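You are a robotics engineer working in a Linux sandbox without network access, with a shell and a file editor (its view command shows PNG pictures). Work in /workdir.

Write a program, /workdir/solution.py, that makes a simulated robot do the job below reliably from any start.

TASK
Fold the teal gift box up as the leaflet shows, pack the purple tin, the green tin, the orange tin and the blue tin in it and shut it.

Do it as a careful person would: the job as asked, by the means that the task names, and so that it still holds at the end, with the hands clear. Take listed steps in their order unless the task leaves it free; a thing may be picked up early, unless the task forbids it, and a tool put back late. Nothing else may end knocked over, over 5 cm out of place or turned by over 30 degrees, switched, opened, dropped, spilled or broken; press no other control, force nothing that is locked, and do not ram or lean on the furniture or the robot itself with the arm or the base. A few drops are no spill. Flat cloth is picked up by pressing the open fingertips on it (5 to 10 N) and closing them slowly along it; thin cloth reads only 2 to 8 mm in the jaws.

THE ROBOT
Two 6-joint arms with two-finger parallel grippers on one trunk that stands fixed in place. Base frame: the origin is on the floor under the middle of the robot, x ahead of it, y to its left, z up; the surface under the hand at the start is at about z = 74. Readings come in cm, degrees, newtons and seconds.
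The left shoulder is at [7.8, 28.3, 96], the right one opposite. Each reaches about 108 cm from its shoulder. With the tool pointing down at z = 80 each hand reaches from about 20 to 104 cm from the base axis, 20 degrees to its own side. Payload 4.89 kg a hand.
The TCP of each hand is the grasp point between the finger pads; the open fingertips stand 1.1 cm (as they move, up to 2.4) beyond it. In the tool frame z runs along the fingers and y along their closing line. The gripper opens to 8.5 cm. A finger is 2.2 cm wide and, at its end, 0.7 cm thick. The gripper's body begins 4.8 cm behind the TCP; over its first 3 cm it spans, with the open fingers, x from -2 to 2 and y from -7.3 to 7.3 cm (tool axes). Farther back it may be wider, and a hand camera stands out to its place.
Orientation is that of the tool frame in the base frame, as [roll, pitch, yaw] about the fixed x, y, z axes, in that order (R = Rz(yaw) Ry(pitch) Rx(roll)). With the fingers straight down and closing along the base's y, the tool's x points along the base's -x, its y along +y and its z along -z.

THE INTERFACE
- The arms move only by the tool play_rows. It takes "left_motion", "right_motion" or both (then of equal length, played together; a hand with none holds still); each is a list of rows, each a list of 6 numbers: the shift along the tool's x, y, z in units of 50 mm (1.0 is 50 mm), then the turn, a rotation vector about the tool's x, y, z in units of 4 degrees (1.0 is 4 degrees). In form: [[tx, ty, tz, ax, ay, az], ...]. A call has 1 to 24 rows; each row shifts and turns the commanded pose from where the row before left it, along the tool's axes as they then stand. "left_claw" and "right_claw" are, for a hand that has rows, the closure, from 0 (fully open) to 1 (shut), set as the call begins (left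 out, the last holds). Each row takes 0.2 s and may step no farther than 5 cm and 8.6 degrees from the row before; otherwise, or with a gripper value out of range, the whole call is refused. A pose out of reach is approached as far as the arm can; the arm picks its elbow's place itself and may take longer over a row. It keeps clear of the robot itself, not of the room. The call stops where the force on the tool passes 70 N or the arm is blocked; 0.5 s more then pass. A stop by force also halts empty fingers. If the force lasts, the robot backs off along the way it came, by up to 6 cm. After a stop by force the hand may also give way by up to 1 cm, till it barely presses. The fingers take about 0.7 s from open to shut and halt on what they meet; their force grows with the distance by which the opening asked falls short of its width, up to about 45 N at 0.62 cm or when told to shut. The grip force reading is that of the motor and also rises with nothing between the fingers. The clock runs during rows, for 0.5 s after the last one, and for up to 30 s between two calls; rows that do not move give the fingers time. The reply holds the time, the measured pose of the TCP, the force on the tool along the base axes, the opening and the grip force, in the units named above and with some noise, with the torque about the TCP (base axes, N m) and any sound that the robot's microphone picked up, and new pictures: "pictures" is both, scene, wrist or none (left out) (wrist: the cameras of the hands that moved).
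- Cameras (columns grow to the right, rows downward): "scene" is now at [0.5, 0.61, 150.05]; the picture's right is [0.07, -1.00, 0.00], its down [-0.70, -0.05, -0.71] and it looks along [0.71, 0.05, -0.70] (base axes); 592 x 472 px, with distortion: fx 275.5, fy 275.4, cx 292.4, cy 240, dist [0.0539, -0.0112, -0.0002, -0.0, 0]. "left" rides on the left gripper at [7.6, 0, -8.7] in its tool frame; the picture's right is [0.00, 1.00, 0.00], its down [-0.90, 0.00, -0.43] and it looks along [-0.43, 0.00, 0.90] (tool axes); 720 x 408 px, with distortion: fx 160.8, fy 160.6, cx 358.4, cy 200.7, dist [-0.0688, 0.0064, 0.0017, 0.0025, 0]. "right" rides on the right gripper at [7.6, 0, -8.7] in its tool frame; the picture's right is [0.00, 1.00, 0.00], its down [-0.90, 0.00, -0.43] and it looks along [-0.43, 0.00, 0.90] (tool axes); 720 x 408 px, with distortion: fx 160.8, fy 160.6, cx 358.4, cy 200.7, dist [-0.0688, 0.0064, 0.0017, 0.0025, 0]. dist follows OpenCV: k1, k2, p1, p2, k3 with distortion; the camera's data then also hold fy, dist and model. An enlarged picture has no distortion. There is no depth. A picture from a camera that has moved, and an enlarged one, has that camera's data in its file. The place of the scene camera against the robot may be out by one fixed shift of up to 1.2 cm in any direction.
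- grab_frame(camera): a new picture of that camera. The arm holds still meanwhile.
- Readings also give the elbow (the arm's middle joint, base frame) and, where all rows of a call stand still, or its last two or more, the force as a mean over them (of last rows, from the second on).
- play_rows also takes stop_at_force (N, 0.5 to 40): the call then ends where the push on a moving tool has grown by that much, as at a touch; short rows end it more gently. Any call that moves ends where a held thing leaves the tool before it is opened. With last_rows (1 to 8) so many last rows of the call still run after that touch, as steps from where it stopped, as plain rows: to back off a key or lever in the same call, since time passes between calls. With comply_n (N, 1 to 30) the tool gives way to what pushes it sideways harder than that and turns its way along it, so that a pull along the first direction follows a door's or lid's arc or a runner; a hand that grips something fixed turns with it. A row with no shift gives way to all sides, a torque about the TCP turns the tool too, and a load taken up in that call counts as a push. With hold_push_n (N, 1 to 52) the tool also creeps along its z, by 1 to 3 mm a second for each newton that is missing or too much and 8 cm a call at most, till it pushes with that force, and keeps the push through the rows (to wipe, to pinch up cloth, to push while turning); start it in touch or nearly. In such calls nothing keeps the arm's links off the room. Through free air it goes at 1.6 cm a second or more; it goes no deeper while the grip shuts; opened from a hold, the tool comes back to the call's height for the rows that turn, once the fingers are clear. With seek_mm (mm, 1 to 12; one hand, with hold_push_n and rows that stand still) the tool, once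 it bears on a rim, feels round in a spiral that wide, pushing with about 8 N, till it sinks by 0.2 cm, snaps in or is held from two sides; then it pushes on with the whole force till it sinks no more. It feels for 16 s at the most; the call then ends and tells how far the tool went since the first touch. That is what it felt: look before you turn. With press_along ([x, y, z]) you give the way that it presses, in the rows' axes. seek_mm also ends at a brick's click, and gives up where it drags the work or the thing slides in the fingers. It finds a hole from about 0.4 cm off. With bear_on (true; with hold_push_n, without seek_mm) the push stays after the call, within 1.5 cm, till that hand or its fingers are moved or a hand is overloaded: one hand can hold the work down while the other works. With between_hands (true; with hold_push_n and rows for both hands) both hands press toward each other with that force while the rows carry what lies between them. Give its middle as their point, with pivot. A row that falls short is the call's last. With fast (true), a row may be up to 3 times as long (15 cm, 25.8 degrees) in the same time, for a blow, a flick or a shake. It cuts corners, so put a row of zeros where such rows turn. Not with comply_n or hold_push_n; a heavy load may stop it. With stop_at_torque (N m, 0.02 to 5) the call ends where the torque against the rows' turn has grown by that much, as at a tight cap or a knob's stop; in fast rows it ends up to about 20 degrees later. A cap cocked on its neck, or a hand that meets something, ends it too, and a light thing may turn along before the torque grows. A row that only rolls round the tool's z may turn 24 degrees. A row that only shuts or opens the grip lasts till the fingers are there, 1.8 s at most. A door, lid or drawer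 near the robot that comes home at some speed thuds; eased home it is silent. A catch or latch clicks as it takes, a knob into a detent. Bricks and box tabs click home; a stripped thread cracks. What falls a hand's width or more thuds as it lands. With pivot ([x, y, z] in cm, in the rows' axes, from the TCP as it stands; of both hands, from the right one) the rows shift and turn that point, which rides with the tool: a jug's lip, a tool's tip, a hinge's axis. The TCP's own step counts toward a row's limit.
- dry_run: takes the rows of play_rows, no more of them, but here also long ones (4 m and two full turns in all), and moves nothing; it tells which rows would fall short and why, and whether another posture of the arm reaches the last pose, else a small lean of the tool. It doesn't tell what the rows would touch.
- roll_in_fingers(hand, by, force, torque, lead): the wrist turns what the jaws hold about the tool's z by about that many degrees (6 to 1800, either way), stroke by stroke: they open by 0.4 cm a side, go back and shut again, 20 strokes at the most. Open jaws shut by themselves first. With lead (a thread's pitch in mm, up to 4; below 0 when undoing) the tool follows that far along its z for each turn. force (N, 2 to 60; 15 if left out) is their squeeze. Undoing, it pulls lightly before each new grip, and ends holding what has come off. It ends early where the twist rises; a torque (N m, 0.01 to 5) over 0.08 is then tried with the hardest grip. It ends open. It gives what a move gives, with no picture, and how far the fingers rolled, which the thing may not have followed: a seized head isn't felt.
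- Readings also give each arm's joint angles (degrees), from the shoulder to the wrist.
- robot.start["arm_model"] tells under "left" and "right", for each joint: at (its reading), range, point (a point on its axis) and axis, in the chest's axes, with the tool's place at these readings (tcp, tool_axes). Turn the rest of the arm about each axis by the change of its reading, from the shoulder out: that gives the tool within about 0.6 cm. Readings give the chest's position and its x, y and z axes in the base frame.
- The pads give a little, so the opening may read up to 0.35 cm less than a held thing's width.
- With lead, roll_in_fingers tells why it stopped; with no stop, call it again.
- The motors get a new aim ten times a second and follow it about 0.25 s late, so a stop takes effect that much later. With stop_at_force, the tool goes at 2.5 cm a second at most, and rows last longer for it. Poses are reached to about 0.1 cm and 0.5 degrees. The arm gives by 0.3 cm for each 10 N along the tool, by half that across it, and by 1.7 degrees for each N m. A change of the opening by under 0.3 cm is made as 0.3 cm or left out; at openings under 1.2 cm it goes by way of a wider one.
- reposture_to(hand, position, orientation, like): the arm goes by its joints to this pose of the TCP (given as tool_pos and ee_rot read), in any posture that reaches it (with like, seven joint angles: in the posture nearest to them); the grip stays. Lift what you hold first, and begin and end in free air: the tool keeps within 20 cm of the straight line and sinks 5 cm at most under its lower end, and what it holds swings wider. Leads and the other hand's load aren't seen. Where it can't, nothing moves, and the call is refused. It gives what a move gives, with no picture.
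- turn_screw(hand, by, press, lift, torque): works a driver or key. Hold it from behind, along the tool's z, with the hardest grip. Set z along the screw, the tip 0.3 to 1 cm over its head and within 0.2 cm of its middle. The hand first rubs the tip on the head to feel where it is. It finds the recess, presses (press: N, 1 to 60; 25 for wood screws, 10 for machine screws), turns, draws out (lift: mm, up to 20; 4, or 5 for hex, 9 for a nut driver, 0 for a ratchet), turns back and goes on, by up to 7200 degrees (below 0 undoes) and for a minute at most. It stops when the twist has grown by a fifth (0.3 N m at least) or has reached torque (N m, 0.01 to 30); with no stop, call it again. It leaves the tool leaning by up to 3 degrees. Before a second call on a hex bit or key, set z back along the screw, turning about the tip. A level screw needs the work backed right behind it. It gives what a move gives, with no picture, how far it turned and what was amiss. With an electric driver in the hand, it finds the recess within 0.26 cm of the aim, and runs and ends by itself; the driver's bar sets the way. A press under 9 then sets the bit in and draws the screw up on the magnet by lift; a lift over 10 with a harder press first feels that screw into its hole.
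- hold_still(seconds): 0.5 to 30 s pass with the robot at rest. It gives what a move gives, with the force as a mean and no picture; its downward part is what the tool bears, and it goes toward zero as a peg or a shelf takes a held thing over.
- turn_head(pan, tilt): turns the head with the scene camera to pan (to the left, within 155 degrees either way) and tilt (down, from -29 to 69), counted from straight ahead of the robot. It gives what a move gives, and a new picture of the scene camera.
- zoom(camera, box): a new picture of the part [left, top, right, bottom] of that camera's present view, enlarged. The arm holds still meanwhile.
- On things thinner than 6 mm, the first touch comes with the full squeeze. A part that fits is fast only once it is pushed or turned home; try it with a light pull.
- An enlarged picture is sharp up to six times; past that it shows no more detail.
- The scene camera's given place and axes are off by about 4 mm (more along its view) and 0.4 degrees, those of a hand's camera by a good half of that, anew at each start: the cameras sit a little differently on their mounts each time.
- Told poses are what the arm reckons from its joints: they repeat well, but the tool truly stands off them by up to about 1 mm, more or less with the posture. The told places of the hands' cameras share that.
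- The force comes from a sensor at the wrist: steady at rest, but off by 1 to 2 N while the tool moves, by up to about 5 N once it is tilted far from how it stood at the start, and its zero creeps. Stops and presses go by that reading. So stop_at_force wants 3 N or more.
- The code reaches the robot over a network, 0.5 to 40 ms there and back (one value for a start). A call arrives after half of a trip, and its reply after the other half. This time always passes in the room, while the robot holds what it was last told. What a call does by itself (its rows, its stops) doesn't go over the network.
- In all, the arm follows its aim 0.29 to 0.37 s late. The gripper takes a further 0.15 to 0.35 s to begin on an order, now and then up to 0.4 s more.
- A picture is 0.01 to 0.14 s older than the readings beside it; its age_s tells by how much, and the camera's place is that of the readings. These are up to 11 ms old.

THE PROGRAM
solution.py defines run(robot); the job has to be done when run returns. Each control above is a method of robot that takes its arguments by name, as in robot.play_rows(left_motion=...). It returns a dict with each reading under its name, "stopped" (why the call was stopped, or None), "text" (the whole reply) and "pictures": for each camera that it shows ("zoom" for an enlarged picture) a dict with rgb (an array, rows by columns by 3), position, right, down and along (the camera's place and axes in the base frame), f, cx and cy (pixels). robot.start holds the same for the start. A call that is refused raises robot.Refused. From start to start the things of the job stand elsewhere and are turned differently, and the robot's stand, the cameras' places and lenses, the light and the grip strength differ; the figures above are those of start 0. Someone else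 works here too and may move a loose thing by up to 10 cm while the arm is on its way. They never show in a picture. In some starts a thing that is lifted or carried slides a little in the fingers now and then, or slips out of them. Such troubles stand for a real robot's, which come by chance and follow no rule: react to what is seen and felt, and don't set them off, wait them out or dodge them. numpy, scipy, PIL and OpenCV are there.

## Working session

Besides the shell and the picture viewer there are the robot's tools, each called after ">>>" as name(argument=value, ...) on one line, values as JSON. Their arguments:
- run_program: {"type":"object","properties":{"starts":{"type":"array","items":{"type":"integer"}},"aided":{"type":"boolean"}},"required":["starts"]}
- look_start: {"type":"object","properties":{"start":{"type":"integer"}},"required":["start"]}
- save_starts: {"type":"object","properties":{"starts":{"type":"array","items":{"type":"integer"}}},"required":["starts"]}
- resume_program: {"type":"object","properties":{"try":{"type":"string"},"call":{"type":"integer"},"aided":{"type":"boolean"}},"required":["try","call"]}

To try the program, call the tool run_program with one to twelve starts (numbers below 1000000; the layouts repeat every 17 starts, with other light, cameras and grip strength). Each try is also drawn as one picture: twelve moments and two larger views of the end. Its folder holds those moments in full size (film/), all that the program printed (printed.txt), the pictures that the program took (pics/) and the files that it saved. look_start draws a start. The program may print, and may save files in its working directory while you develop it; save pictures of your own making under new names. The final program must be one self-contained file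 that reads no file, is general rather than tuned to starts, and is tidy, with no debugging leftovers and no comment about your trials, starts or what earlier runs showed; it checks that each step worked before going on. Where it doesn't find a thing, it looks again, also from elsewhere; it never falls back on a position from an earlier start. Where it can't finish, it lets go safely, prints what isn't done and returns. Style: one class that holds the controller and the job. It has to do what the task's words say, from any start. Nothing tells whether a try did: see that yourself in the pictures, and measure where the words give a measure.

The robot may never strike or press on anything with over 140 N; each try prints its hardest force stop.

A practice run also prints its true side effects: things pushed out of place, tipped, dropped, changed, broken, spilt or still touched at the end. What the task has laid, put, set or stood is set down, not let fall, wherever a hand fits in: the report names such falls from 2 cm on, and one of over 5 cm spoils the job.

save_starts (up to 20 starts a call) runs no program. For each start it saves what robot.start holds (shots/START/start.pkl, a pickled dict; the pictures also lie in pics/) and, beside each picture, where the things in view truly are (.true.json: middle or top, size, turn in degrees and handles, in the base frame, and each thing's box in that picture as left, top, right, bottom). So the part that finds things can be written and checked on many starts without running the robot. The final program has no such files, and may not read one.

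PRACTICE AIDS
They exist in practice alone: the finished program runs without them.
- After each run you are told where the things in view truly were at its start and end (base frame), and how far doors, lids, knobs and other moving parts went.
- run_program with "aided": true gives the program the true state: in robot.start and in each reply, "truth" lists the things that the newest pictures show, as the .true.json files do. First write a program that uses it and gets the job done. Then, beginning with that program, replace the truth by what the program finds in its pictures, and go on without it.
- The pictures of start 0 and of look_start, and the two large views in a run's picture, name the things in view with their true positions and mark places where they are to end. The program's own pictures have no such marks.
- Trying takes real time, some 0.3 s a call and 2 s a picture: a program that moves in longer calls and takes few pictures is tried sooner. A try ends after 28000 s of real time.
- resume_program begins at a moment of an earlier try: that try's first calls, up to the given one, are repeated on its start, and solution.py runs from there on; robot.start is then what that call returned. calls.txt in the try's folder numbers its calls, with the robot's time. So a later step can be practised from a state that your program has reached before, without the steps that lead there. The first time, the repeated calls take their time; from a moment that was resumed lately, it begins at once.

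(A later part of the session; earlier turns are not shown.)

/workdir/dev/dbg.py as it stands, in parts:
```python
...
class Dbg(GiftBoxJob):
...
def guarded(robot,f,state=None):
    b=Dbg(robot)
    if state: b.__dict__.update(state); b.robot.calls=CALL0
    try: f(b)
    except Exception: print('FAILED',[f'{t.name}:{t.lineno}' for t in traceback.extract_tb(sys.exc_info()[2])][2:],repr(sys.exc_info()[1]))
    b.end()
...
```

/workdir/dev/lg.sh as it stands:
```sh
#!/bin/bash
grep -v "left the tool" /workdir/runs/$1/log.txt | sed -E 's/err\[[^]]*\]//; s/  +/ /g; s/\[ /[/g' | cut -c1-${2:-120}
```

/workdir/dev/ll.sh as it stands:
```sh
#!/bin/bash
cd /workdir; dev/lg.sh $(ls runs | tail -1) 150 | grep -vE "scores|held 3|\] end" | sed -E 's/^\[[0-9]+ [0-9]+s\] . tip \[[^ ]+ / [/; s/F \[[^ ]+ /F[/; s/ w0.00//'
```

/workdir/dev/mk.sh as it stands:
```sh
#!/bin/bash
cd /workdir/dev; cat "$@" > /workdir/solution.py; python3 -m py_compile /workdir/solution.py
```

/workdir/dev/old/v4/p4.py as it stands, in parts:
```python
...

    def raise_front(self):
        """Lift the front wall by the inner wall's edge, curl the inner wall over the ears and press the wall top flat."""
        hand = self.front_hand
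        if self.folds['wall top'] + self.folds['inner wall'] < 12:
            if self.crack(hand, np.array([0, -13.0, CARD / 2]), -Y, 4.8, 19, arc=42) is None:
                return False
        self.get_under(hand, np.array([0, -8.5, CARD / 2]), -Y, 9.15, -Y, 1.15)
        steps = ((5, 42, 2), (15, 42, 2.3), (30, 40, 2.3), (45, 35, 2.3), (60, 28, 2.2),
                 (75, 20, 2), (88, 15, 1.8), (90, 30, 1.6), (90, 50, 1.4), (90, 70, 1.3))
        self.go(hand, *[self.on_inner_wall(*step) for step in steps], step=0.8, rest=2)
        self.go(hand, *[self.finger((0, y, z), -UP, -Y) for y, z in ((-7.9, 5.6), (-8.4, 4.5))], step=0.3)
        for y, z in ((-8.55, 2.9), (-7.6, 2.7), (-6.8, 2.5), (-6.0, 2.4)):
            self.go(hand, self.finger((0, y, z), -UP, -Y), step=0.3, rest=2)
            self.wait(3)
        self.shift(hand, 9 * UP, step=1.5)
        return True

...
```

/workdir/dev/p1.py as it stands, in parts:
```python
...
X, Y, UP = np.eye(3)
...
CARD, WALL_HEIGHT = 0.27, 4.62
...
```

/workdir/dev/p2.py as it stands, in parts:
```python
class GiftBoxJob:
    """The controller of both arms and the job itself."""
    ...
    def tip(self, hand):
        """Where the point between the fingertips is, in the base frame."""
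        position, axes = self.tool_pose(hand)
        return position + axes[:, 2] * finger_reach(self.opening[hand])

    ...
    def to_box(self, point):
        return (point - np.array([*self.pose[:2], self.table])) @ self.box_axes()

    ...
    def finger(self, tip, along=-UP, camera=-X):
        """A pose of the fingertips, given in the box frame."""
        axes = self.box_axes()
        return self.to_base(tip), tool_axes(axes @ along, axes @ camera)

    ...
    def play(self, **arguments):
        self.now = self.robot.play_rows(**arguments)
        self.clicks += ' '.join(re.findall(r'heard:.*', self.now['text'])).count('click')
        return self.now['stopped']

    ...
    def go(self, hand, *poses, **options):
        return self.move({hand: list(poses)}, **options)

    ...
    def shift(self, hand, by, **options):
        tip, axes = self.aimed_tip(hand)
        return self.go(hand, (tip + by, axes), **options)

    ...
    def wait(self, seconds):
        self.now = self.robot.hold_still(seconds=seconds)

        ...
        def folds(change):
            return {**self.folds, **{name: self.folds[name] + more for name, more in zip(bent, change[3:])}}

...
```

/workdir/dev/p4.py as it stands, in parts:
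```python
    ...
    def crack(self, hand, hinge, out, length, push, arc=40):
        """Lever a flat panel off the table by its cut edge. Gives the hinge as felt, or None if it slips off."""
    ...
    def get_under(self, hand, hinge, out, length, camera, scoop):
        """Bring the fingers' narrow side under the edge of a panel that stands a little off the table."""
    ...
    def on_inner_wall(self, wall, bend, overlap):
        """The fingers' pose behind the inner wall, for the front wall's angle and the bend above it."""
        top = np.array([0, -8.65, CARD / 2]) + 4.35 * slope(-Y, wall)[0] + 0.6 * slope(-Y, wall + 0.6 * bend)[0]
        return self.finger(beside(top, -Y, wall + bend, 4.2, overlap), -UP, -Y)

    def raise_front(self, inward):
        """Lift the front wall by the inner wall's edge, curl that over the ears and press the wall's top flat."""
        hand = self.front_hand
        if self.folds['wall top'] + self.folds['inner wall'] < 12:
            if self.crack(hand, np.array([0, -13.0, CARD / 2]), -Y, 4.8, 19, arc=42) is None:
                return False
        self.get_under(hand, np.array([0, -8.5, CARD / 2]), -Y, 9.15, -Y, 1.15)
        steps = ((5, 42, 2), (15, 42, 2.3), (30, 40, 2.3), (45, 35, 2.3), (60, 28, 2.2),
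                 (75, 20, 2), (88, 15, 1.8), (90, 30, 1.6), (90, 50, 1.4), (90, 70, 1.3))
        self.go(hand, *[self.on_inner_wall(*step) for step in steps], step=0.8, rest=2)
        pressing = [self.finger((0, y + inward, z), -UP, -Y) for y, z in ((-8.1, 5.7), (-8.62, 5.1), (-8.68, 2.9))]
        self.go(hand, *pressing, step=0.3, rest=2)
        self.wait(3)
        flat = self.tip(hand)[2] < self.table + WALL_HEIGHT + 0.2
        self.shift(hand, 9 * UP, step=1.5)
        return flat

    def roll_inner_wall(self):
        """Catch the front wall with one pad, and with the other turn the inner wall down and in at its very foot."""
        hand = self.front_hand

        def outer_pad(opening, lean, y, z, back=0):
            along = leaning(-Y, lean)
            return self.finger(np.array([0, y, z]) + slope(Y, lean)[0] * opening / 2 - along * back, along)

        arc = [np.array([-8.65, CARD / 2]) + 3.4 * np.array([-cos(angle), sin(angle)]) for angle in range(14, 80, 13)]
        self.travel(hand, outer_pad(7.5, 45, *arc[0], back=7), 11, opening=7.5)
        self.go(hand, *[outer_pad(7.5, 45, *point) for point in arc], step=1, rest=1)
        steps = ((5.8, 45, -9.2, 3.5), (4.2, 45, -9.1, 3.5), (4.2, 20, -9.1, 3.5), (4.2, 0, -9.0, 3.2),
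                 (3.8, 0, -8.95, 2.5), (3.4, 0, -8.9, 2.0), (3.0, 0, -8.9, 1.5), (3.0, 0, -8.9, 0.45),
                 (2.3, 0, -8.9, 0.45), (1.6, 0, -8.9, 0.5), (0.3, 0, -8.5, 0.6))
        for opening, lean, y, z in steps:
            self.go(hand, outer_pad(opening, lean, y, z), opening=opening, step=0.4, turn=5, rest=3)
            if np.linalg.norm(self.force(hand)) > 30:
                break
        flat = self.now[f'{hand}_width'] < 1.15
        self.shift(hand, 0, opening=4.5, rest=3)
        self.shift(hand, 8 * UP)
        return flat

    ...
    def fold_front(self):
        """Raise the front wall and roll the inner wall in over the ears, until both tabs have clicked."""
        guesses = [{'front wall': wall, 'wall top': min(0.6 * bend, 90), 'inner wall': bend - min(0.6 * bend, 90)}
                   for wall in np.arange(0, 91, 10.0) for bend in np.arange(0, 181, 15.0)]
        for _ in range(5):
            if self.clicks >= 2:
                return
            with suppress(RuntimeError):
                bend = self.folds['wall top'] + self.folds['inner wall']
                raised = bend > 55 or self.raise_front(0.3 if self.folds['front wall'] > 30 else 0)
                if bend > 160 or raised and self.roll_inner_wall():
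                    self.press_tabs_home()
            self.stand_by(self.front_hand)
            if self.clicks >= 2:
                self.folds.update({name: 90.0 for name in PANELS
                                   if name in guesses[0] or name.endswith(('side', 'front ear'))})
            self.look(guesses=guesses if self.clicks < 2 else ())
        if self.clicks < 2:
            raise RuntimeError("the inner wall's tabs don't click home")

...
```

>>> resume_program(try="105_start337", call=91, aided=true)

```text
start 337: the program ran to its end; ended at 222 s after 7 calls; force stops 0; side effects: wj box is still touched; picture: runs/124_start337/film.png
truly, at the start (base frame, cm): teal gift box middle [75.7, 4.3, 74.1], turned 177.0 degrees; purple tin middle [92.6, -24.8, 75.1], turned -34.0 degrees; teal gift box inside top [75.7, 4.1, 74.3], turned 177.0 degrees; green tin middle [82.5, 43.5, 75.1], turned -1.0 degrees; orange tin middle [67.3, -34.9, 75.1], turned 80.0 degrees; blue tin middle [69.4, 31.8, 75.1], turned -151.0 degrees; teal gift box right front ear middle [66.0, 15.8, 74.1], turned to -0.0 degrees (shut 90.0, open 0.0); teal gift box inner wall middle [76.5, 20.1, 74.1], turned to 0.0 degrees (shut 90.0, open 0.0); teal gift box wall top middle [76.4, 17.6, 74.1], turned to -0.0 degrees (shut 90.0, open 0.0); teal gift box right lid wing middle [65.4, -16.6, 74.1], turned to 0.0 degrees (shut 90.0, open 0.0); teal gift box front wall middle [76.2, 15.1, 74.1], turned to -0.0 degrees (shut 90.0, open 0.0); teal gift box right back ear middle [64.9, -6.0, 74.1], turned to 0.0 degrees (shut 90.0, open 0.0); teal gift box right side middle [65.4, 4.8, 74.1], turned to 0.0 degrees (shut 90.0, open 0.0); teal gift box lid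 middle [74.7, -16.8, 74.1], turned to 0.0 degrees (shut 90.0, open 0.0); teal gift box back wall middle [75.2, -6.5, 74.1], turned to -0.0 degrees (shut 90.0, open 0.0); teal gift box lid flap middle [74.3, -26.6, 74.1], turned to 0.0 degrees (shut 90.0, open 0.0)
truly, at the end (base frame, cm): teal gift box middle [71.1, 7.0, 74.1], turned -179.0 degrees; purple tin middle [92.6, -24.8, 75.1], turned -34.0 degrees; teal gift box inside top [71.1, 6.8, 74.3], turned -179.0 degrees; green tin middle [82.5, 43.5, 75.1], turned -1.0 degrees; orange tin middle [67.3, -34.9, 75.1], turned 80.0 degrees; blue tin middle [69.4, 31.8, 75.1], turned -151.0 degrees; teal gift box back wall middle [71.2, -3.8, 74.1], turned to 0.5 degrees (shut 90.0, open 0.0); teal gift box inner wall middle [71.0, 17.2, 79.9], turned to 18.8 degrees (shut 90.0, open 0.0); teal gift box right back ear middle [62.5, -3.8, 76.2], turned to -9.6 degrees (shut 90.0, open 0.0); teal gift box right side middle [62.8, 6.9, 76.3], turned to 86.0 degrees (shut 90.0, open 0.0); teal gift box left back ear middle [79.9, -3.7, 76.2], turned to -9.1 degrees (shut 90.0, open 0.0); teal gift box left side middle [79.4, 7.1, 76.3], turned to 85.8 degrees (shut 90.0, open 0.0); teal gift box wall top middle [71.0, 18.4, 77.8], turned to 53.2 degrees (shut 90.0, open 0.0); teal gift box front wall middle [71.0, 17.1, 75.8], turned to 49.1 degrees (shut 90.0, open 0.0); teal gift box right front ear middle [65.5, 15.3, 76.5], turned to 89.0 degrees (shut 90.0, open 0.0); teal gift box left front ear middle [76.7, 15.4, 76.5], turned to 88.9 degrees (shut 90.0, open 0.0)
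truly, parts that move: teal gift box right front ear turns from 90 (shut) to 0 (open) degrees: -0 at the start, -0 to 116.2 on the way, 89 at the end; teal gift box inner wall turns from 90 (shut) to 0 (open) degrees: 0 at the start, 0 to 38.5 on the way, 18.8 at the end; teal gift box wall top turns from 90 (shut) to 0 (open) degrees: -0 at the start, -0 to 94.1 on the way, 53.2 at the end; teal gift box right lid wing turns from 90 (shut) to 0 (open) degrees: 0 at the start, 0 to 0 on the way, 0 at the end; teal gift box front wall turns from 90 (shut) to 0 (open) degrees: -0 at the start, -0.2 to 93.3 on the way, 49.1 at the end; teal gift box right back ear turns from 90 (shut) to 0 (open) degrees: 0 at the start, -9.6 to 0 on the way, -9.6 at the end; teal gift box right side turns from 90 (shut) to 0 (open) degrees: 0 at the start, 0 to 90 on the way, 86 at the end; teal gift box lid turns from 90 (shut) to 0 (open) degrees: 0 at the start, 0 to 0 on the way, 0 at the end
nS86 fS86 nFe89 fFe89 FW49 WT53 IW19 nBe-10 fBe-9
```

```bash
cd /workdir; dev/ll.sh; for r in 119 120 121 122; do echo == $r; dev/lg.sh $(ls runs | grep ^$r) 150 | grep -vE "scores|held 3|\] end" | sed -E 's/^\[[0-9]+ [0-9]+s\] . tip \[[^ ]+ / [/; s/F \[[^ ]+ /F[/; s/ w0.00//'; done
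```

```text
 [-12.41 6.86] F[-3.24 2.00] nS82 fS81 nFe92 fFe92 FW50 WT15 IW37 nBe-10 fBe-9
 [-9.40 7.48] F[-1.52 2.17] FW78 WT12 IW30
 [-6.77 6.16] F[-3.93 3.08] nFe116 fFe113 FW93 WT28 IW38
 [-8.57 4.61] F[0.09 34.82] nS90 fS90 nFe89 fFe89 FW82 WT94 IW13
 [-8.64 11.87] F[-0.00 -0.80] nS86 fS86 FW49 WT53 IW19
== 119
 [-17.04 2.88] F[-5.91 1.74] nS82 fS81 nFe92 fFe92 FW3 WT15 IW40 nBe-10 fBe-9
 [-15.52 4.39] F[-3.08 0.34] FW13 WT16 IW49
 [-6.71 6.18] F[-2.19 3.55] nFe103 fFe101 FW92 IW52
 [-8.93 4.82] F[-9.06 41.97] nS86 fS86 nFe88 fFe86 FW65 WT23 IW95
 [-8.65 11.87] F[0.30 -0.70] nS86 fS86 FW47 WT28 IW52
== 120
 [-16.92 3.61] F[-3.70 0.01] nS82 fS81 nFe92 fFe92 FW12 WT13 IW33 nBe-10 fBe-9
 [-15.50 5.11] F[-2.27 -1.09] FW23 WT15 IW36
 [-13.97 6.21] F[-3.00 0.22] FW35
 [-7.47 7.00] F[-2.13 3.04] nFe102 fFe101 FW92 IW33
 [-8.48 5.84] F[0.91 11.87] WT18 IW38
 [-8.57 4.62] F[-1.17 35.98] nS90 fS90 nFe90 fFe90 FW83 WT93 IW15
 [-8.65 11.89] F[0.80 -0.90] nS86 fS86 FW50 WT53 IW18
== 121
 [-14.05 6.23] F[-3.62 1.24] nS82 fS81 nFe92 fFe92 FW34 WT17 IW41 nBe-10 fBe-9
 [-7.48 7.03] F[-2.00 2.64] nFe97 fFe96 FW91 IW38
 [-8.43 5.71] F[2.47 10.10] nFe92 fFe92 FW89 WT20 IW58
 [-8.68 4.74] F[-1.36 39.02] nS90 fS90 nFe89 fFe89 FW78 WT94 IW13
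 [-8.65 11.91] F[0.80 -0.60] nS86 fS86 FW49 WT54 IW30
== 122
 [-13.99 6.20] F[-2.81 0.73] nS82 fS81 nFe92 fFe92 FW37 WT14 IW34 nBe-10 fBe-9
 [-7.40 7.03] F[-2.05 2.54] nFe97 fFe96 FW91 IW30
 [-8.58 5.69] F[-1.11 8.73] nFe102 fFe100
 [-8.50 4.40] F[1.19 30.79] nS90 fS90 nFe100 FW87 WT89 IW12
 [-8.65 11.88] F[0.60 -0.70] nS86 fS86 nFe92 fFe92 FW51 WT51 IW14
```

```bash
cd /workdir/dev; python3 - <<'E'
s=open('p4.py').read()
old=s[s.index('    def raise_front(self, inward):'):s.index('    def roll_inner_wall(self):')]
new='''    def raise_front(self, inward):
        """Lift the front wall by the inner wall's edge, curl that over the ears and press the wall's top flat.

        The edge clings to the fingers, so they rise with it: bent too far, its crease would give before the top's.
        """
        hand = self.front_hand
        if self.folds['front wall'] + self.folds['wall top'] + self.folds['inner wall'] < 12:
            if self.crack(hand, np.array([0, -13.0, CARD / 2]), -Y, 4.8, 19, arc=42) is None:
                return False
        self.get_under(hand, np.array([0, -8.5, CARD / 2]), -Y, 9.15, -Y, 1.15)
        steps = ((5, 42, 1.5), (15, 42, 1.5), (30, 40, 1.6), (45, 35, 1.7), (60, 28, 1.9),
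                 (75, 20, 2), (88, 15, 1.8), (90, 30, 1.6), (90, 50, 1.4), (90, 70, 1.3))
        self.go(hand, *[self.on_inner_wall(*step) for step in steps], step=0.8, rest=2)
        pressing = [self.finger((0, y + inward, z), -UP, -Y) for y, z in ((-8.1, 5.7), (-8.62, 5.1), (-8.68, 2.9))]
        self.go(hand, *pressing, step=0.3, rest=2)
        self.wait(3)
        flat = -0.6 < self.tip(hand)[2] - self.table - WALL_HEIGHT < 0.05
        self.shift(hand, 9 * UP, step=1.5)
        return flat

'''
s=s.replace(old,new)
open('p4.py','w').write(s)
E
grep -n "WALL_HEIGHT =" p1.py; ./mk.sh p1.py p2.py p3.py p4.py dbg.py rfront.py 2>/dev/null; ls *.py | tr '\n' ' '
```

```text
25:CARD, WALL_HEIGHT = 0.27, 4.62
base.py c1.py c2.py dbg.py e1.py e2.py e3.py e4.py ed.py ends.py f1.py f2.py fstat.py g1.py kin.py lib.py lk.py m.py moves.py p1.py p2.py p3.py p4.py p5.py probe.py probe2.py r.py rcorner.py rdrop.py rfull.py seed.py st.py st2.py state.py state27.py t1.py t10.py t11.py t12.py t13.py t2.py t3.py t321.py t4.py t5.py t6.py t7.py t8.py t9.py tflat.py tflat2.py x1.py 
```

```bash
cd /workdir/dev; python3 - <<'E'
s=open('p4.py').read()
s=s.replace("def raise_front(self, inward):","def raise_front(self):")
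s=s.replace("""        hand = self.front_hand
        if self.folds['front wall'] + self.folds['wall top'] + self.folds['inner wall'] < 12:
""","""        hand = self.front_hand
        risen = self.folds['front wall'] > 30
        if not risen and self.folds['wall top'] + self.folds['inner wall'] < 12:
""")
s=s.replace("""        pressing = [self.finger((0, y + inward, z), -UP, -Y) for y, z in ((-8.1, 5.7), (-8.62, 5.1), (-8.68, 2.9))]
        self.go(hand, *pressing, step=0.3, rest=2)
""","""        inward = 0.3 if risen else 0
        pressing = [self.finger((0, y + inward, z), -UP, -Y) for y, z in ((-8.1, 5.7), (-8.62, 5.1), (-8.68, 2.9))]
        self.go(hand, *pressing, step=0.3, rest=2)
""")
s=s.replace("raised = bend > 55 or self.raise_front(0.3 if self.folds['front wall'] > 30 else 0)","raised = bend > 55 or self.raise_front()")
open('p4.py','w').write(s)
E
cat > rfront.py <<'E'
def _stop(s): raise SystemError
Dbg.fold_back_ears=_stop
def _play(s,**a):
    fr=sys._getframe(1); n=[]
    while fr: n.append(fr.f_code.co_name); fr=fr.f_back
    return GiftBoxJob.play(s,**a,pictures='scene' if 'roll_inner_wall' in n and s.to_box(s.tip(s.front_hand))[2]<1.8 else 'none')
Dbg.play=_play
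def run(robot):
    def f(b):
        b.verbose=('raise_front','roll_inner_wall')
        b.run()
    guarded(robot,f)
E
./mk.sh p1.py p2.py p3.py p4.py dbg.py rfront.py
```

```text
(no output)
```

>>> run_program(starts=[337,44,38,43,48,257,225,33,41,50,37,40], aided=true)

```text
start 337: the program ran to its end; ended at 255 s after 113 calls; force stops 0; side effects: wj box is still touched; picture: runs/125_start337/film.png
truly, at the start (base frame, cm): teal gift box middle [75.7, 4.3, 74.1], turned 177.0 degrees; purple tin middle [92.6, -24.8, 75.1], turned -34.0 degrees; teal gift box inside top [75.7, 4.1, 74.3], turned 177.0 degrees; green tin middle [82.5, 43.5, 75.1], turned -1.0 degrees; orange tin middle [67.3, -34.9, 75.1], turned 80.0 degrees; blue tin middle [69.4, 31.8, 75.1], turned -151.0 degrees; teal gift box right front ear middle [66.0, 15.8, 74.1], turned to -0.0 degrees (shut 90.0, open 0.0); teal gift box inner wall middle [76.5, 20.1, 74.1], turned to 0.0 degrees (shut 90.0, open 0.0); teal gift box wall top middle [76.4, 17.6, 74.1], turned to -0.0 degrees (shut 90.0, open 0.0); teal gift box right lid wing middle [65.4, -16.6, 74.1], turned to 0.0 degrees (shut 90.0, open 0.0); teal gift box front wall middle [76.2, 15.1, 74.1], turned to -0.0 degrees (shut 90.0, open 0.0); teal gift box right back ear middle [64.9, -6.0, 74.1], turned to 0.0 degrees (shut 90.0, open 0.0); teal gift box right side middle [65.4, 4.8, 74.1], turned to 0.0 degrees (shut 90.0, open 0.0); teal gift box lid middle [74.7, -16.8, 74.1], turned to 0.0 degrees (shut 90.0, open 0.0); teal gift box back wall middle [75.2, -6.5, 74.1], turned to -0.0 degrees (shut 90.0, open 0.0); teal gift box lid flap middle [74.3, -26.6, 74.1], turned to 0.0 degrees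 (shut 90.0, open 0.0)
truly, at the end (base frame, cm): teal gift box middle [70.8, 7.1, 74.1], turned -179.0 degrees; purple tin middle [92.6, -24.8, 75.1], turned -34.0 degrees; teal gift box inside top [70.8, 7.0, 74.3], turned -179.0 degrees; orange tin middle [67.3, -34.9, 75.1], turned 80.0 degrees; blue tin middle [69.4, 31.8, 75.1], turned -151.0 degrees; teal gift box back wall middle [71.0, -3.7, 74.2], turned to 0.6 degrees (shut 90.0, open 0.0); teal gift box right back ear middle [62.8, -3.7, 76.3], turned to -0.4 degrees (shut 90.0, open 0.0); teal gift box left back ear middle [79.2, -3.5, 76.3], turned to -0.4 degrees (shut 90.0, open 0.0); teal gift box right side middle [62.6, 7.0, 76.3], turned to 89.1 degrees (shut 90.0, open 0.0); teal gift box left side middle [79.0, 7.3, 76.3], turned to 89.1 degrees (shut 90.0, open 0.0); teal gift box inner wall middle [70.7, 15.1, 76.3], turned to 88.9 degrees (shut 90.0, open 0.0); teal gift box wall top middle [70.7, 15.5, 78.5], turned to 90.1 degrees (shut 90.0, open 0.0); teal gift box front wall middle [70.7, 15.8, 76.3], turned to 89.3 degrees (shut 90.0, open 0.0); teal gift box right front ear middle [65.2, 15.4, 76.3], turned to 89.5 degrees (shut 90.0, open 0.0); teal gift box left front ear middle [76.2, 15.6, 76.3], turned to 89.5 degrees (shut 90.0, open 0.0); teal gift box lid middle [71.1, -14.0, 74.2], turned to -0.6 degrees (shut 90.0, open 0.0)
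truly, parts that move: teal gift box right front ear turns from 90 (shut) to 0 (open) degrees: -0 at the start, -13.5 to 162.4 on the way, 89.5 at the end; teal gift box inner wall turns from 90 (shut) to 0 (open) degrees: 0 at the start, 0 to 107.9 on the way, 88.9 at the end; teal gift box wall top turns from 90 (shut) to 0 (open) degrees: -0 at the start, -0 to 97.9 on the way, 90.1 at the end; teal gift box right lid wing turns from 90 (shut) to 0 (open) degrees: 0 at the start, 0 to 0.1 on the way, 0.1 at the end; teal gift box front wall turns from 90 (shut) to 0 (open) degrees: -0 at the start, -0.2 to 94.7 on the way, 89.3 at the end; teal gift box right back ear turns from 90 (shut) to 0 (open) degrees: 0 at the start, -13.5 to 0.5 on the way, -0.4 at the end; teal gift box right side turns from 90 (shut) to 0 (open) degrees: 0 at the start, 0 to 140.8 on the way, 89.1 at the end; teal gift box lid turns from 90 (shut) to 0 (open) degrees: 0 at the start, -0.6 to 0.1 on the way, -0.6 at the end
FAILED ['run:1513', 'attempt:1577', 'attempt:1495', '_stop:1628'] SystemError()
nS89 fS89 nFe90 fFe90 FW89 WT90 IW89

start 44: the program ran to its end; ended at 258 s after 117 calls; force stops 0; side effects: wj box is still touched; picture: runs/125_start44/film.png
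truly, at the start (base frame, cm): teal gift box middle [74.5, -9.8, 74.1], turned 9.0 degrees; purple tin middle [76.2, -33.6, 75.1], turned -42.0 degrees; teal gift box inside top [74.5, -9.6, 74.3], turned 9.0 degrees; green tin middle [87.7, 28.8, 75.1], turned 72.0 degrees; orange tin middle [87.8, -34.6, 75.1], turned 175.0 degrees; blue tin middle [90.6, 18.8, 75.1], turned -74.0 degrees; teal gift box left front ear middle [66.0, -22.2, 74.1], turned to -0.0 degrees (shut 90.0, open 0.0); teal gift box lid flap middle [69.9, 20.9, 74.1], turned to 0.0 degrees (shut 90.0, open 0.0); teal gift box left lid wing middle [62.0, 10.0, 74.1], turned to 0.0 degrees (shut 90.0, open 0.0); teal gift box inner wall middle [76.9, -25.3, 74.1], turned to 0.0 degrees (shut 90.0, open 0.0); teal gift box lid middle [71.3, 11.1, 74.1], turned to 0.0 degrees (shut 90.0, open 0.0); teal gift box wall top middle [76.5, -22.9, 74.1], turned to 0.0 degrees (shut 90.0, open 0.0); teal gift box front wall middle [76.1, -20.5, 74.1], turned to -0.0 degrees (shut 90.0, open 0.0); teal gift box left side middle [64.3, -11.3, 74.1], turned to 0.0 degrees (shut 90.0, open 0.0); teal gift box right lid wing middle [80.5, 12.8, 74.1], turned to 0.0 degrees (shut 90.0, open 0.0); teal gift box left back ear middle [62.7, -0.7, 74.1], turned to 0.0 degrees (shut 90.0, open 0.0)
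truly, at the end (base frame, cm): teal gift box middle [71.3, -7.0, 74.1], turned 1.0 degrees; purple tin middle [76.2, -33.6, 75.1], turned -42.0 degrees; teal gift box inside top [71.3, -6.9, 74.3], turned 1.0 degrees; green tin middle [87.7, 28.8, 75.1], turned 72.0 degrees; orange tin middle [87.8, -34.6, 75.1], turned 175.0 degrees; blue tin middle [90.6, 18.8, 75.1], turned -74.0 degrees; teal gift box back wall middle [71.2, 3.8, 74.2], turned to 0.6 degrees (shut 90.0, open 0.0); teal gift box left back ear middle [63.0, 3.6, 76.3], turned to -0.4 degrees (shut 90.0, open 0.0); teal gift box right back ear middle [79.4, 3.8, 76.3], turned to -0.5 degrees (shut 90.0, open 0.0); teal gift box left side middle [63.2, -7.1, 76.3], turned to 89.1 degrees (shut 90.0, open 0.0); teal gift box right side middle [79.5, -7.0, 76.3], turned to 89.1 degrees (shut 90.0, open 0.0); teal gift box inner wall middle [71.4, -15.0, 76.3], turned to 89.3 degrees (shut 90.0, open 0.0); teal gift box wall top middle [71.4, -15.4, 78.5], turned to 89.7 degrees (shut 90.0, open 0.0); teal gift box front wall middle [71.4, -15.7, 76.3], turned to 89.3 degrees (shut 90.0, open 0.0); teal gift box left front ear middle [65.9, -15.4, 76.3], turned to 89.5 degrees (shut 90.0, open 0.0); teal gift box right front ear middle [76.9, -15.3, 76.3], turned to 89.5 degrees (shut 90.0, open 0.0)
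truly, parts that move: teal gift box left front ear turns from 90 (shut) to 0 (open) degrees: -0 at the start, -13.3 to 161.1 on the way, 89.5 at the end; teal gift box lid flap turns from 90 (shut) to 0 (open) degrees: 0 at the start, 0 to 0.1 on the way, 0.1 at the end; teal gift box left lid wing turns from 90 (shut) to 0 (open) degrees: 0 at the start, 0 to 0.1 on the way, 0.1 at the end; teal gift box inner wall turns from 90 (shut) to 0 (open) degrees: 0 at the start, 0 to 109.6 on the way, 89.3 at the end; teal gift box lid turns from 90 (shut) to 0 (open) degrees: 0 at the start, -0.5 to 0.1 on the way, -0.5 at the end; teal gift box wall top turns from 90 (shut) to 0 (open) degrees: 0 at the start, 0 to 97.8 on the way, 89.7 at the end; teal gift box front wall turns from 90 (shut) to 0 (open) degrees: -0 at the start, -0.2 to 94.4 on the way, 89.3 at the end; teal gift box left side turns from 90 (shut) to 0 (open) degrees: 0 at the start, 0 to 140.7 on the way, 89.1 at the end
FAILED ['run:1513', 'attempt:1577', 'attempt:1495', '_stop:1628'] SystemError()
nS89 fS89 nFe90 fFe90 FW89 WT90 IW89

start 38: the program ran to its end; ended at 281 s after 138 calls; force stops 0; side effects: wj box is still touched; picture: runs/125_start38/film.png
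truly, at the start (base frame, cm): teal gift box middle [77.3, -8.7, 74.1], turned -1.0 degrees; purple tin middle [77.5, -34.3, 75.1], turned -49.0 degrees; teal gift box inside top [77.3, -8.5, 74.3], turned -1.0 degrees; green tin middle [66.2, 30.1, 75.1], turned 141.0 degrees; orange tin middle [91.8, -32.4, 75.1], turned -51.0 degrees; blue tin middle [75.7, 42.9, 75.1], turned -109.0 degrees; teal gift box lid flap middle [78.0, 22.3, 74.1], turned to 0.0 degrees (shut 90.0, open 0.0); teal gift box left front ear middle [66.8, -19.5, 74.1], turned to -0.0 degrees (shut 90.0, open 0.0); teal gift box left lid wing middle [68.4, 12.9, 74.1], turned to 0.0 degrees (shut 90.0, open 0.0); teal gift box lid middle [77.8, 12.4, 74.1], turned to 0.0 degrees (shut 90.0, open 0.0); teal gift box inner wall middle [77.0, -24.5, 74.1], turned to 0.0 degrees (shut 90.0, open 0.0); teal gift box wall top middle [77.0, -22.0, 74.1], turned to 0.0 degrees (shut 90.0, open 0.0); teal gift box front wall middle [77.1, -19.5, 74.1], turned to -0.0 degrees (shut 90.0, open 0.0); teal gift box right lid wing middle [87.1, 12.5, 74.1], turned to 0.0 degrees (shut 90.0, open 0.0); teal gift box left back ear middle [67.2, 2.3, 74.1], turned to 0.0 degrees (shut 90.0, open 0.0); teal gift box left side middle [67.0, -8.5, 74.1], turned to 0.0 degrees (shut 90.0, open 0.0)
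truly, at the end (base frame, cm): teal gift box middle [71.4, -6.9, 74.1], turned -1.0 degrees; purple tin middle [77.5, -34.3, 75.1], turned -49.0 degrees; teal gift box inside top [71.4, -6.7, 74.3], turned -1.0 degrees; green tin middle [66.8, 34.9, 75.1], turned 145.0 degrees; orange tin middle [91.8, -32.4, 75.1], turned -51.0 degrees; blue tin middle [75.7, 42.9, 75.1], turned -109.0 degrees; teal gift box back wall middle [71.6, 3.9, 74.2], turned to 0.7 degrees (shut 90.0, open 0.0); teal gift box left back ear middle [63.4, 4.0, 76.3], turned to -0.6 degrees (shut 90.0, open 0.0); teal gift box left side middle [63.3, -6.8, 76.3], turned to 89.2 degrees (shut 90.0, open 0.0); teal gift box right back ear middle [80.2, 3.7, 76.3], turned to -8.2 degrees (shut 90.0, open 0.0); teal gift box right side middle [79.6, -7.1, 76.3], turned to 89.2 degrees (shut 90.0, open 0.0); teal gift box inner wall middle [71.3, -14.9, 76.3], turned to 88.9 degrees (shut 90.0, open 0.0); teal gift box wall top middle [71.3, -15.3, 78.5], turned to 90.1 degrees (shut 90.0, open 0.0); teal gift box front wall middle [71.3, -15.6, 76.3], turned to 89.3 degrees (shut 90.0, open 0.0); teal gift box left front ear middle [65.8, -15.2, 76.3], turned to 89.5 degrees (shut 90.0, open 0.0); teal gift box right front ear middle [76.8, -15.3, 76.3], turned to 89.5 degrees (shut 90.0, open 0.0)
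truly, parts that move: teal gift box lid flap turns from 90 (shut) to 0 (open) degrees: 0 at the start, 0 to 0.2 on the way, 0.2 at the end; teal gift box left front ear turns from 90 (shut) to 0 (open) degrees: -0 at the start, -13.5 to 160.2 on the way, 89.5 at the end; teal gift box left lid wing turns from 90 (shut) to 0 (open) degrees: 0 at the start, 0 to 0.1 on the way, 0.1 at the end; teal gift box lid turns from 90 (shut) to 0 (open) degrees: 0 at the start, -0.7 to 0.1 on the way, -0.7 at the end; teal gift box inner wall turns from 90 (shut) to 0 (open) degrees: 0 at the start, 0 to 108.4 on the way, 88.9 at the end; teal gift box wall top turns from 90 (shut) to 0 (open) degrees: 0 at the start, 0 to 97.7 on the way, 90.1 at the end; teal gift box front wall turns from 90 (shut) to 0 (open) degrees: -0 at the start, -0.2 to 94 on the way, 89.3 at the end; teal gift box right lid wing turns from 90 (shut) to 0 (open) degrees: 0 at the start, 0 to 0.1 on the way, 0.1 at the end
FAILED ['run:1513', 'attempt:1577', 'attempt:1495', '_stop:1628'] SystemError()
nS89 fS89 nFe90 fFe90 FW89 WT90 IW89 fBe-8

start 43: the program ran to its end; ended at 289 s after 136 calls; force stops 0; side effects: wj box is still touched; picture: runs/125_start43/film.png
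truly, at the start (base frame, cm): teal gift box middle [73.8, 3.3, 74.1], turned 172.0 degrees; purple tin middle [80.6, -37.0, 75.1], turned 118.0 degrees; teal gift box inside top [73.8, 3.1, 74.3], turned 172.0 degrees; green tin middle [77.3, 30.3, 75.1], turned -110.0 degrees; orange tin middle [68.4, -39.8, 75.1], turned 86.0 degrees; blue tin middle [95.5, 27.4, 75.1], turned -130.0 degrees; teal gift box right lid wing middle [61.6, -16.6, 74.1], turned to 0.0 degrees (shut 90.0, open 0.0); teal gift box lid flap middle [69.5, -27.4, 74.1], turned to 0.0 degrees (shut 90.0, open 0.0); teal gift box lid middle [70.9, -17.6, 74.1], turned to 0.0 degrees (shut 90.0, open 0.0); teal gift box right back ear middle [62.1, -6.0, 74.1], turned to 0.0 degrees (shut 90.0, open 0.0); teal gift box right front ear middle [65.1, 15.6, 74.1], turned to -0.0 degrees (shut 90.0, open 0.0); teal gift box back wall middle [72.3, -7.4, 74.1], turned to -0.0 degrees (shut 90.0, open 0.0); teal gift box left lid wing middle [80.1, -19.2, 74.1], turned to 0.0 degrees (shut 90.0, open 0.0); teal gift box wall top middle [75.6, 16.5, 74.1], turned to -0.0 degrees (shut 90.0, open 0.0); teal gift box inner wall middle [76.0, 18.9, 74.1], turned to 0.0 degrees (shut 90.0, open 0.0); teal gift box front wall middle [75.3, 14.0, 74.1], turned to -0.0 degrees (shut 90.0, open 0.0)
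truly, at the end (base frame, cm): teal gift box middle [71.3, 7.4, 74.1], turned -179.0 degrees; purple tin middle [80.6, -37.0, 75.1], turned 118.0 degrees; teal gift box inside top [71.3, 7.2, 74.3], turned -179.0 degrees; green tin middle [78.2, 33.1, 75.1], turned -108.0 degrees; orange tin middle [68.4, -39.8, 75.1], turned 86.0 degrees; blue tin middle [95.5, 27.4, 75.1], turned -130.0 degrees; teal gift box back wall middle [71.5, -3.5, 74.2], turned to 0.6 degrees (shut 90.0, open 0.0); teal gift box right back ear middle [63.3, -3.6, 76.3], turned to -0.4 degrees (shut 90.0, open 0.0); teal gift box left back ear middle [79.7, -3.2, 76.3], turned to -0.5 degrees (shut 90.0, open 0.0); teal gift box right side middle [63.1, 7.2, 76.3], turned to 89.2 degrees (shut 90.0, open 0.0); teal gift box left side middle [79.5, 7.5, 76.3], turned to 89.2 degrees (shut 90.0, open 0.0); teal gift box inner wall middle [71.1, 15.3, 76.3], turned to 88.2 degrees (shut 90.0, open 0.0); teal gift box wall top middle [71.1, 15.7, 78.4], turned to 90.9 degrees (shut 90.0, open 0.0); teal gift box front wall middle [71.1, 16.0, 76.3], turned to 89.3 degrees (shut 90.0, open 0.0); teal gift box right front ear middle [65.6, 15.6, 76.3], turned to 89.5 degrees (shut 90.0, open 0.0); teal gift box left front ear middle [76.5, 15.8, 76.3], turned to 89.5 degrees (shut 90.0, open 0.0)
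truly, parts that move: teal gift box right lid wing turns from 90 (shut) to 0 (open) degrees: 0 at the start, 0 to 0.1 on the way, 0.1 at the end; teal gift box lid flap turns from 90 (shut) to 0 (open) degrees: 0 at the start, 0 to 0.1 on the way, 0.1 at the end; teal gift box lid turns from 90 (shut) to 0 (open) degrees: 0 at the start, -0.5 to 0 on the way, -0.5 at the end; teal gift box right back ear turns from 90 (shut) to 0 (open) degrees: 0 at the start, -13.7 to 0.6 on the way, -0.4 at the end; teal gift box right front ear turns from 90 (shut) to 0 (open) degrees: -0 at the start, -13.7 to 161.4 on the way, 89.5 at the end; teal gift box back wall turns from 90 (shut) to 0 (open) degrees: -0 at the start, -0.1 to 0.6 on the way, 0.6 at the end; teal gift box left lid wing turns from 90 (shut) to 0 (open) degrees: 0 at the start, 0 to 0.1 on the way, 0.1 at the end; teal gift box wall top turns from 90 (shut) to 0 (open) degrees: -0 at the start, -0 to 98.4 on the way, 90.9 at the end
FAILED ['run:1513', 'attempt:1577', 'attempt:1495', '_stop:1628'] SystemError()
nS89 fS89 nFe90 fFe90 FW89 WT91 IW88

start 48: the program ran to its end; ended at 259 s after 118 calls; force stops 0; side effects: wj box is still touched; picture: runs/125_start48/film.png
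truly, at the start (base frame, cm): teal gift box middle [75.7, 4.3, 74.1], turned 177.0 degrees; purple tin middle [92.6, -24.7, 75.1], turned -34.0 degrees; teal gift box inside top [75.7, 4.2, 74.3], turned 177.0 degrees; green tin middle [82.5, 43.5, 75.1], turned -1.0 degrees; orange tin middle [67.3, -34.9, 75.1], turned 80.0 degrees; blue tin middle [69.4, 31.9, 75.1], turned -151.0 degrees; teal gift box right lid wing middle [65.4, -16.6, 74.1], turned to 0.0 degrees (shut 90.0, open 0.0); teal gift box right back ear middle [64.9, -5.9, 74.1], turned to 0.0 degrees (shut 90.0, open 0.0); teal gift box lid middle [74.7, -16.8, 74.1], turned to 0.0 degrees (shut 90.0, open 0.0); teal gift box lid flap middle [74.3, -26.6, 74.1], turned to 0.0 degrees (shut 90.0, open 0.0); teal gift box back wall middle [75.2, -6.5, 74.1], turned to -0.0 degrees (shut 90.0, open 0.0); teal gift box right front ear middle [66.0, 15.8, 74.1], turned to -0.0 degrees (shut 90.0, open 0.0); teal gift box right side middle [65.4, 4.8, 74.1], turned to 0.0 degrees (shut 90.0, open 0.0); teal gift box inner wall middle [76.5, 20.1, 74.1], turned to 0.0 degrees (shut 90.0, open 0.0); teal gift box left lid wing middle [84.1, -17.5, 74.1], turned to 0.0 degrees (shut 90.0, open 0.0); teal gift box wall top middle [76.3, 17.6, 74.1], turned to -0.0 degrees (shut 90.0, open 0.0)
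truly, at the end (base frame, cm): teal gift box middle [70.9, 7.1, 74.1], turned -179.0 degrees; purple tin middle [92.6, -24.7, 75.1], turned -34.0 degrees; teal gift box inside top [70.9, 7.0, 74.3], turned -179.0 degrees; orange tin middle [67.3, -34.9, 75.1], turned 80.0 degrees; blue tin middle [69.4, 31.9, 75.1], turned -151.0 degrees; teal gift box back wall middle [71.0, -3.7, 74.2], turned to 0.6 degrees (shut 90.0, open 0.0); teal gift box right back ear middle [62.5, -3.7, 76.3], turned to -8.8 degrees (shut 90.0, open 0.0); teal gift box right side middle [62.7, 7.0, 76.3], turned to 89.1 degrees (shut 90.0, open 0.0); teal gift box left back ear middle [79.4, -3.5, 76.3], turned to -4.4 degrees (shut 90.0, open 0.0); teal gift box left side middle [79.1, 7.2, 76.3], turned to 89.1 degrees (shut 90.0, open 0.0); teal gift box inner wall middle [70.8, 15.1, 76.3], turned to 88.7 degrees (shut 90.0, open 0.0); teal gift box wall top middle [70.8, 15.5, 78.5], turned to 90.4 degrees (shut 90.0, open 0.0); teal gift box front wall middle [70.8, 15.8, 76.3], turned to 89.3 degrees (shut 90.0, open 0.0); teal gift box right front ear middle [65.3, 15.4, 76.3], turned to 89.5 degrees (shut 90.0, open 0.0); teal gift box left front ear middle [76.3, 15.5, 76.3], turned to 89.5 degrees (shut 90.0, open 0.0); teal gift box lid middle [71.1, -14.0, 74.2], turned to -0.6 degrees (shut 90.0, open 0.0)
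truly, parts that move: teal gift box right lid wing turns from 90 (shut) to 0 (open) degrees: 0 at the start, 0 to 0.1 on the way, 0.1 at the end; teal gift box right back ear turns from 90 (shut) to 0 (open) degrees: 0 at the start, -22 to 0.5 on the way, -8.8 at the end; teal gift box lid turns from 90 (shut) to 0 (open) degrees: 0 at the start, -0.6 to 0.1 on the way, -0.6 at the end; teal gift box lid flap turns from 90 (shut) to 0 (open) degrees: 0 at the start, 0 to 0.2 on the way, 0.2 at the end; teal gift box back wall turns from 90 (shut) to 0 (open) degrees: -0 at the start, -0.1 to 0.6 on the way, 0.6 at the end; teal gift box right front ear turns from 90 (shut) to 0 (open) degrees: -0 at the start, -22 to 161.3 on the way, 89.5 at the end; teal gift box right side turns from 90 (shut) to 0 (open) degrees: 0 at the start, 0 to 143.8 on the way, 89.1 at the end; teal gift box inner wall turns from 90 (shut) to 0 (open) degrees: 0 at the start, 0 to 109.6 on the way, 88.7 at the end
FAILED ['run:1513', 'attempt:1577', 'attempt:1495', '_stop:1628'] SystemError()
nS89 fS89 nFe90 fFe90 FW89 WT90 IW89 nBe-9 fBe-4

start 257: the program ran to its end; ended at 359 s after 185 calls; force stops 0; side effects: wj box is still touched; picture: runs/125_start257/film.png
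truly, at the start (base frame, cm): teal gift box middle [74.0, -7.3, 74.1], turned -22.0 degrees; purple tin middle [88.2, -24.9, 75.1], turned -138.0 degrees; teal gift box inside top [74.0, -7.1, 74.3], turned -22.0 degrees; green tin middle [65.0, 29.0, 75.1], turned 8.0 degrees; orange tin middle [77.4, -37.9, 75.1], turned -88.0 degrees; blue tin middle [74.0, 30.8, 75.1], turned 146.0 degrees; teal gift box inner wall middle [68.0, -21.9, 74.1], turned to 0.0 degrees (shut 90.0, open 0.0); teal gift box left front ear middle [60.3, -13.6, 74.1], turned to -0.0 degrees (shut 90.0, open 0.0); teal gift box left lid wing middle [73.4, 16.1, 74.1], turned to 0.0 degrees (shut 90.0, open 0.0); teal gift box wall top middle [68.9, -19.6, 74.1], turned to 0.0 degrees (shut 90.0, open 0.0); teal gift box front wall middle [69.9, -17.3, 74.1], turned to -0.0 degrees (shut 90.0, open 0.0); teal gift box lid flap middle [85.6, 21.4, 74.1], turned to 0.0 degrees (shut 90.0, open 0.0); teal gift box lid middle [81.9, 12.3, 74.1], turned to 0.0 degrees (shut 90.0, open 0.0); teal gift box left back ear middle [68.5, 6.6, 74.1], turned to 0.0 degrees (shut 90.0, open 0.0); teal gift box right front ear middle [79.3, -21.4, 74.1], turned to -0.0 degrees (shut 90.0, open 0.0); teal gift box left side middle [64.4, -3.4, 74.1], turned to 0.0 degrees (shut 90.0, open 0.0)
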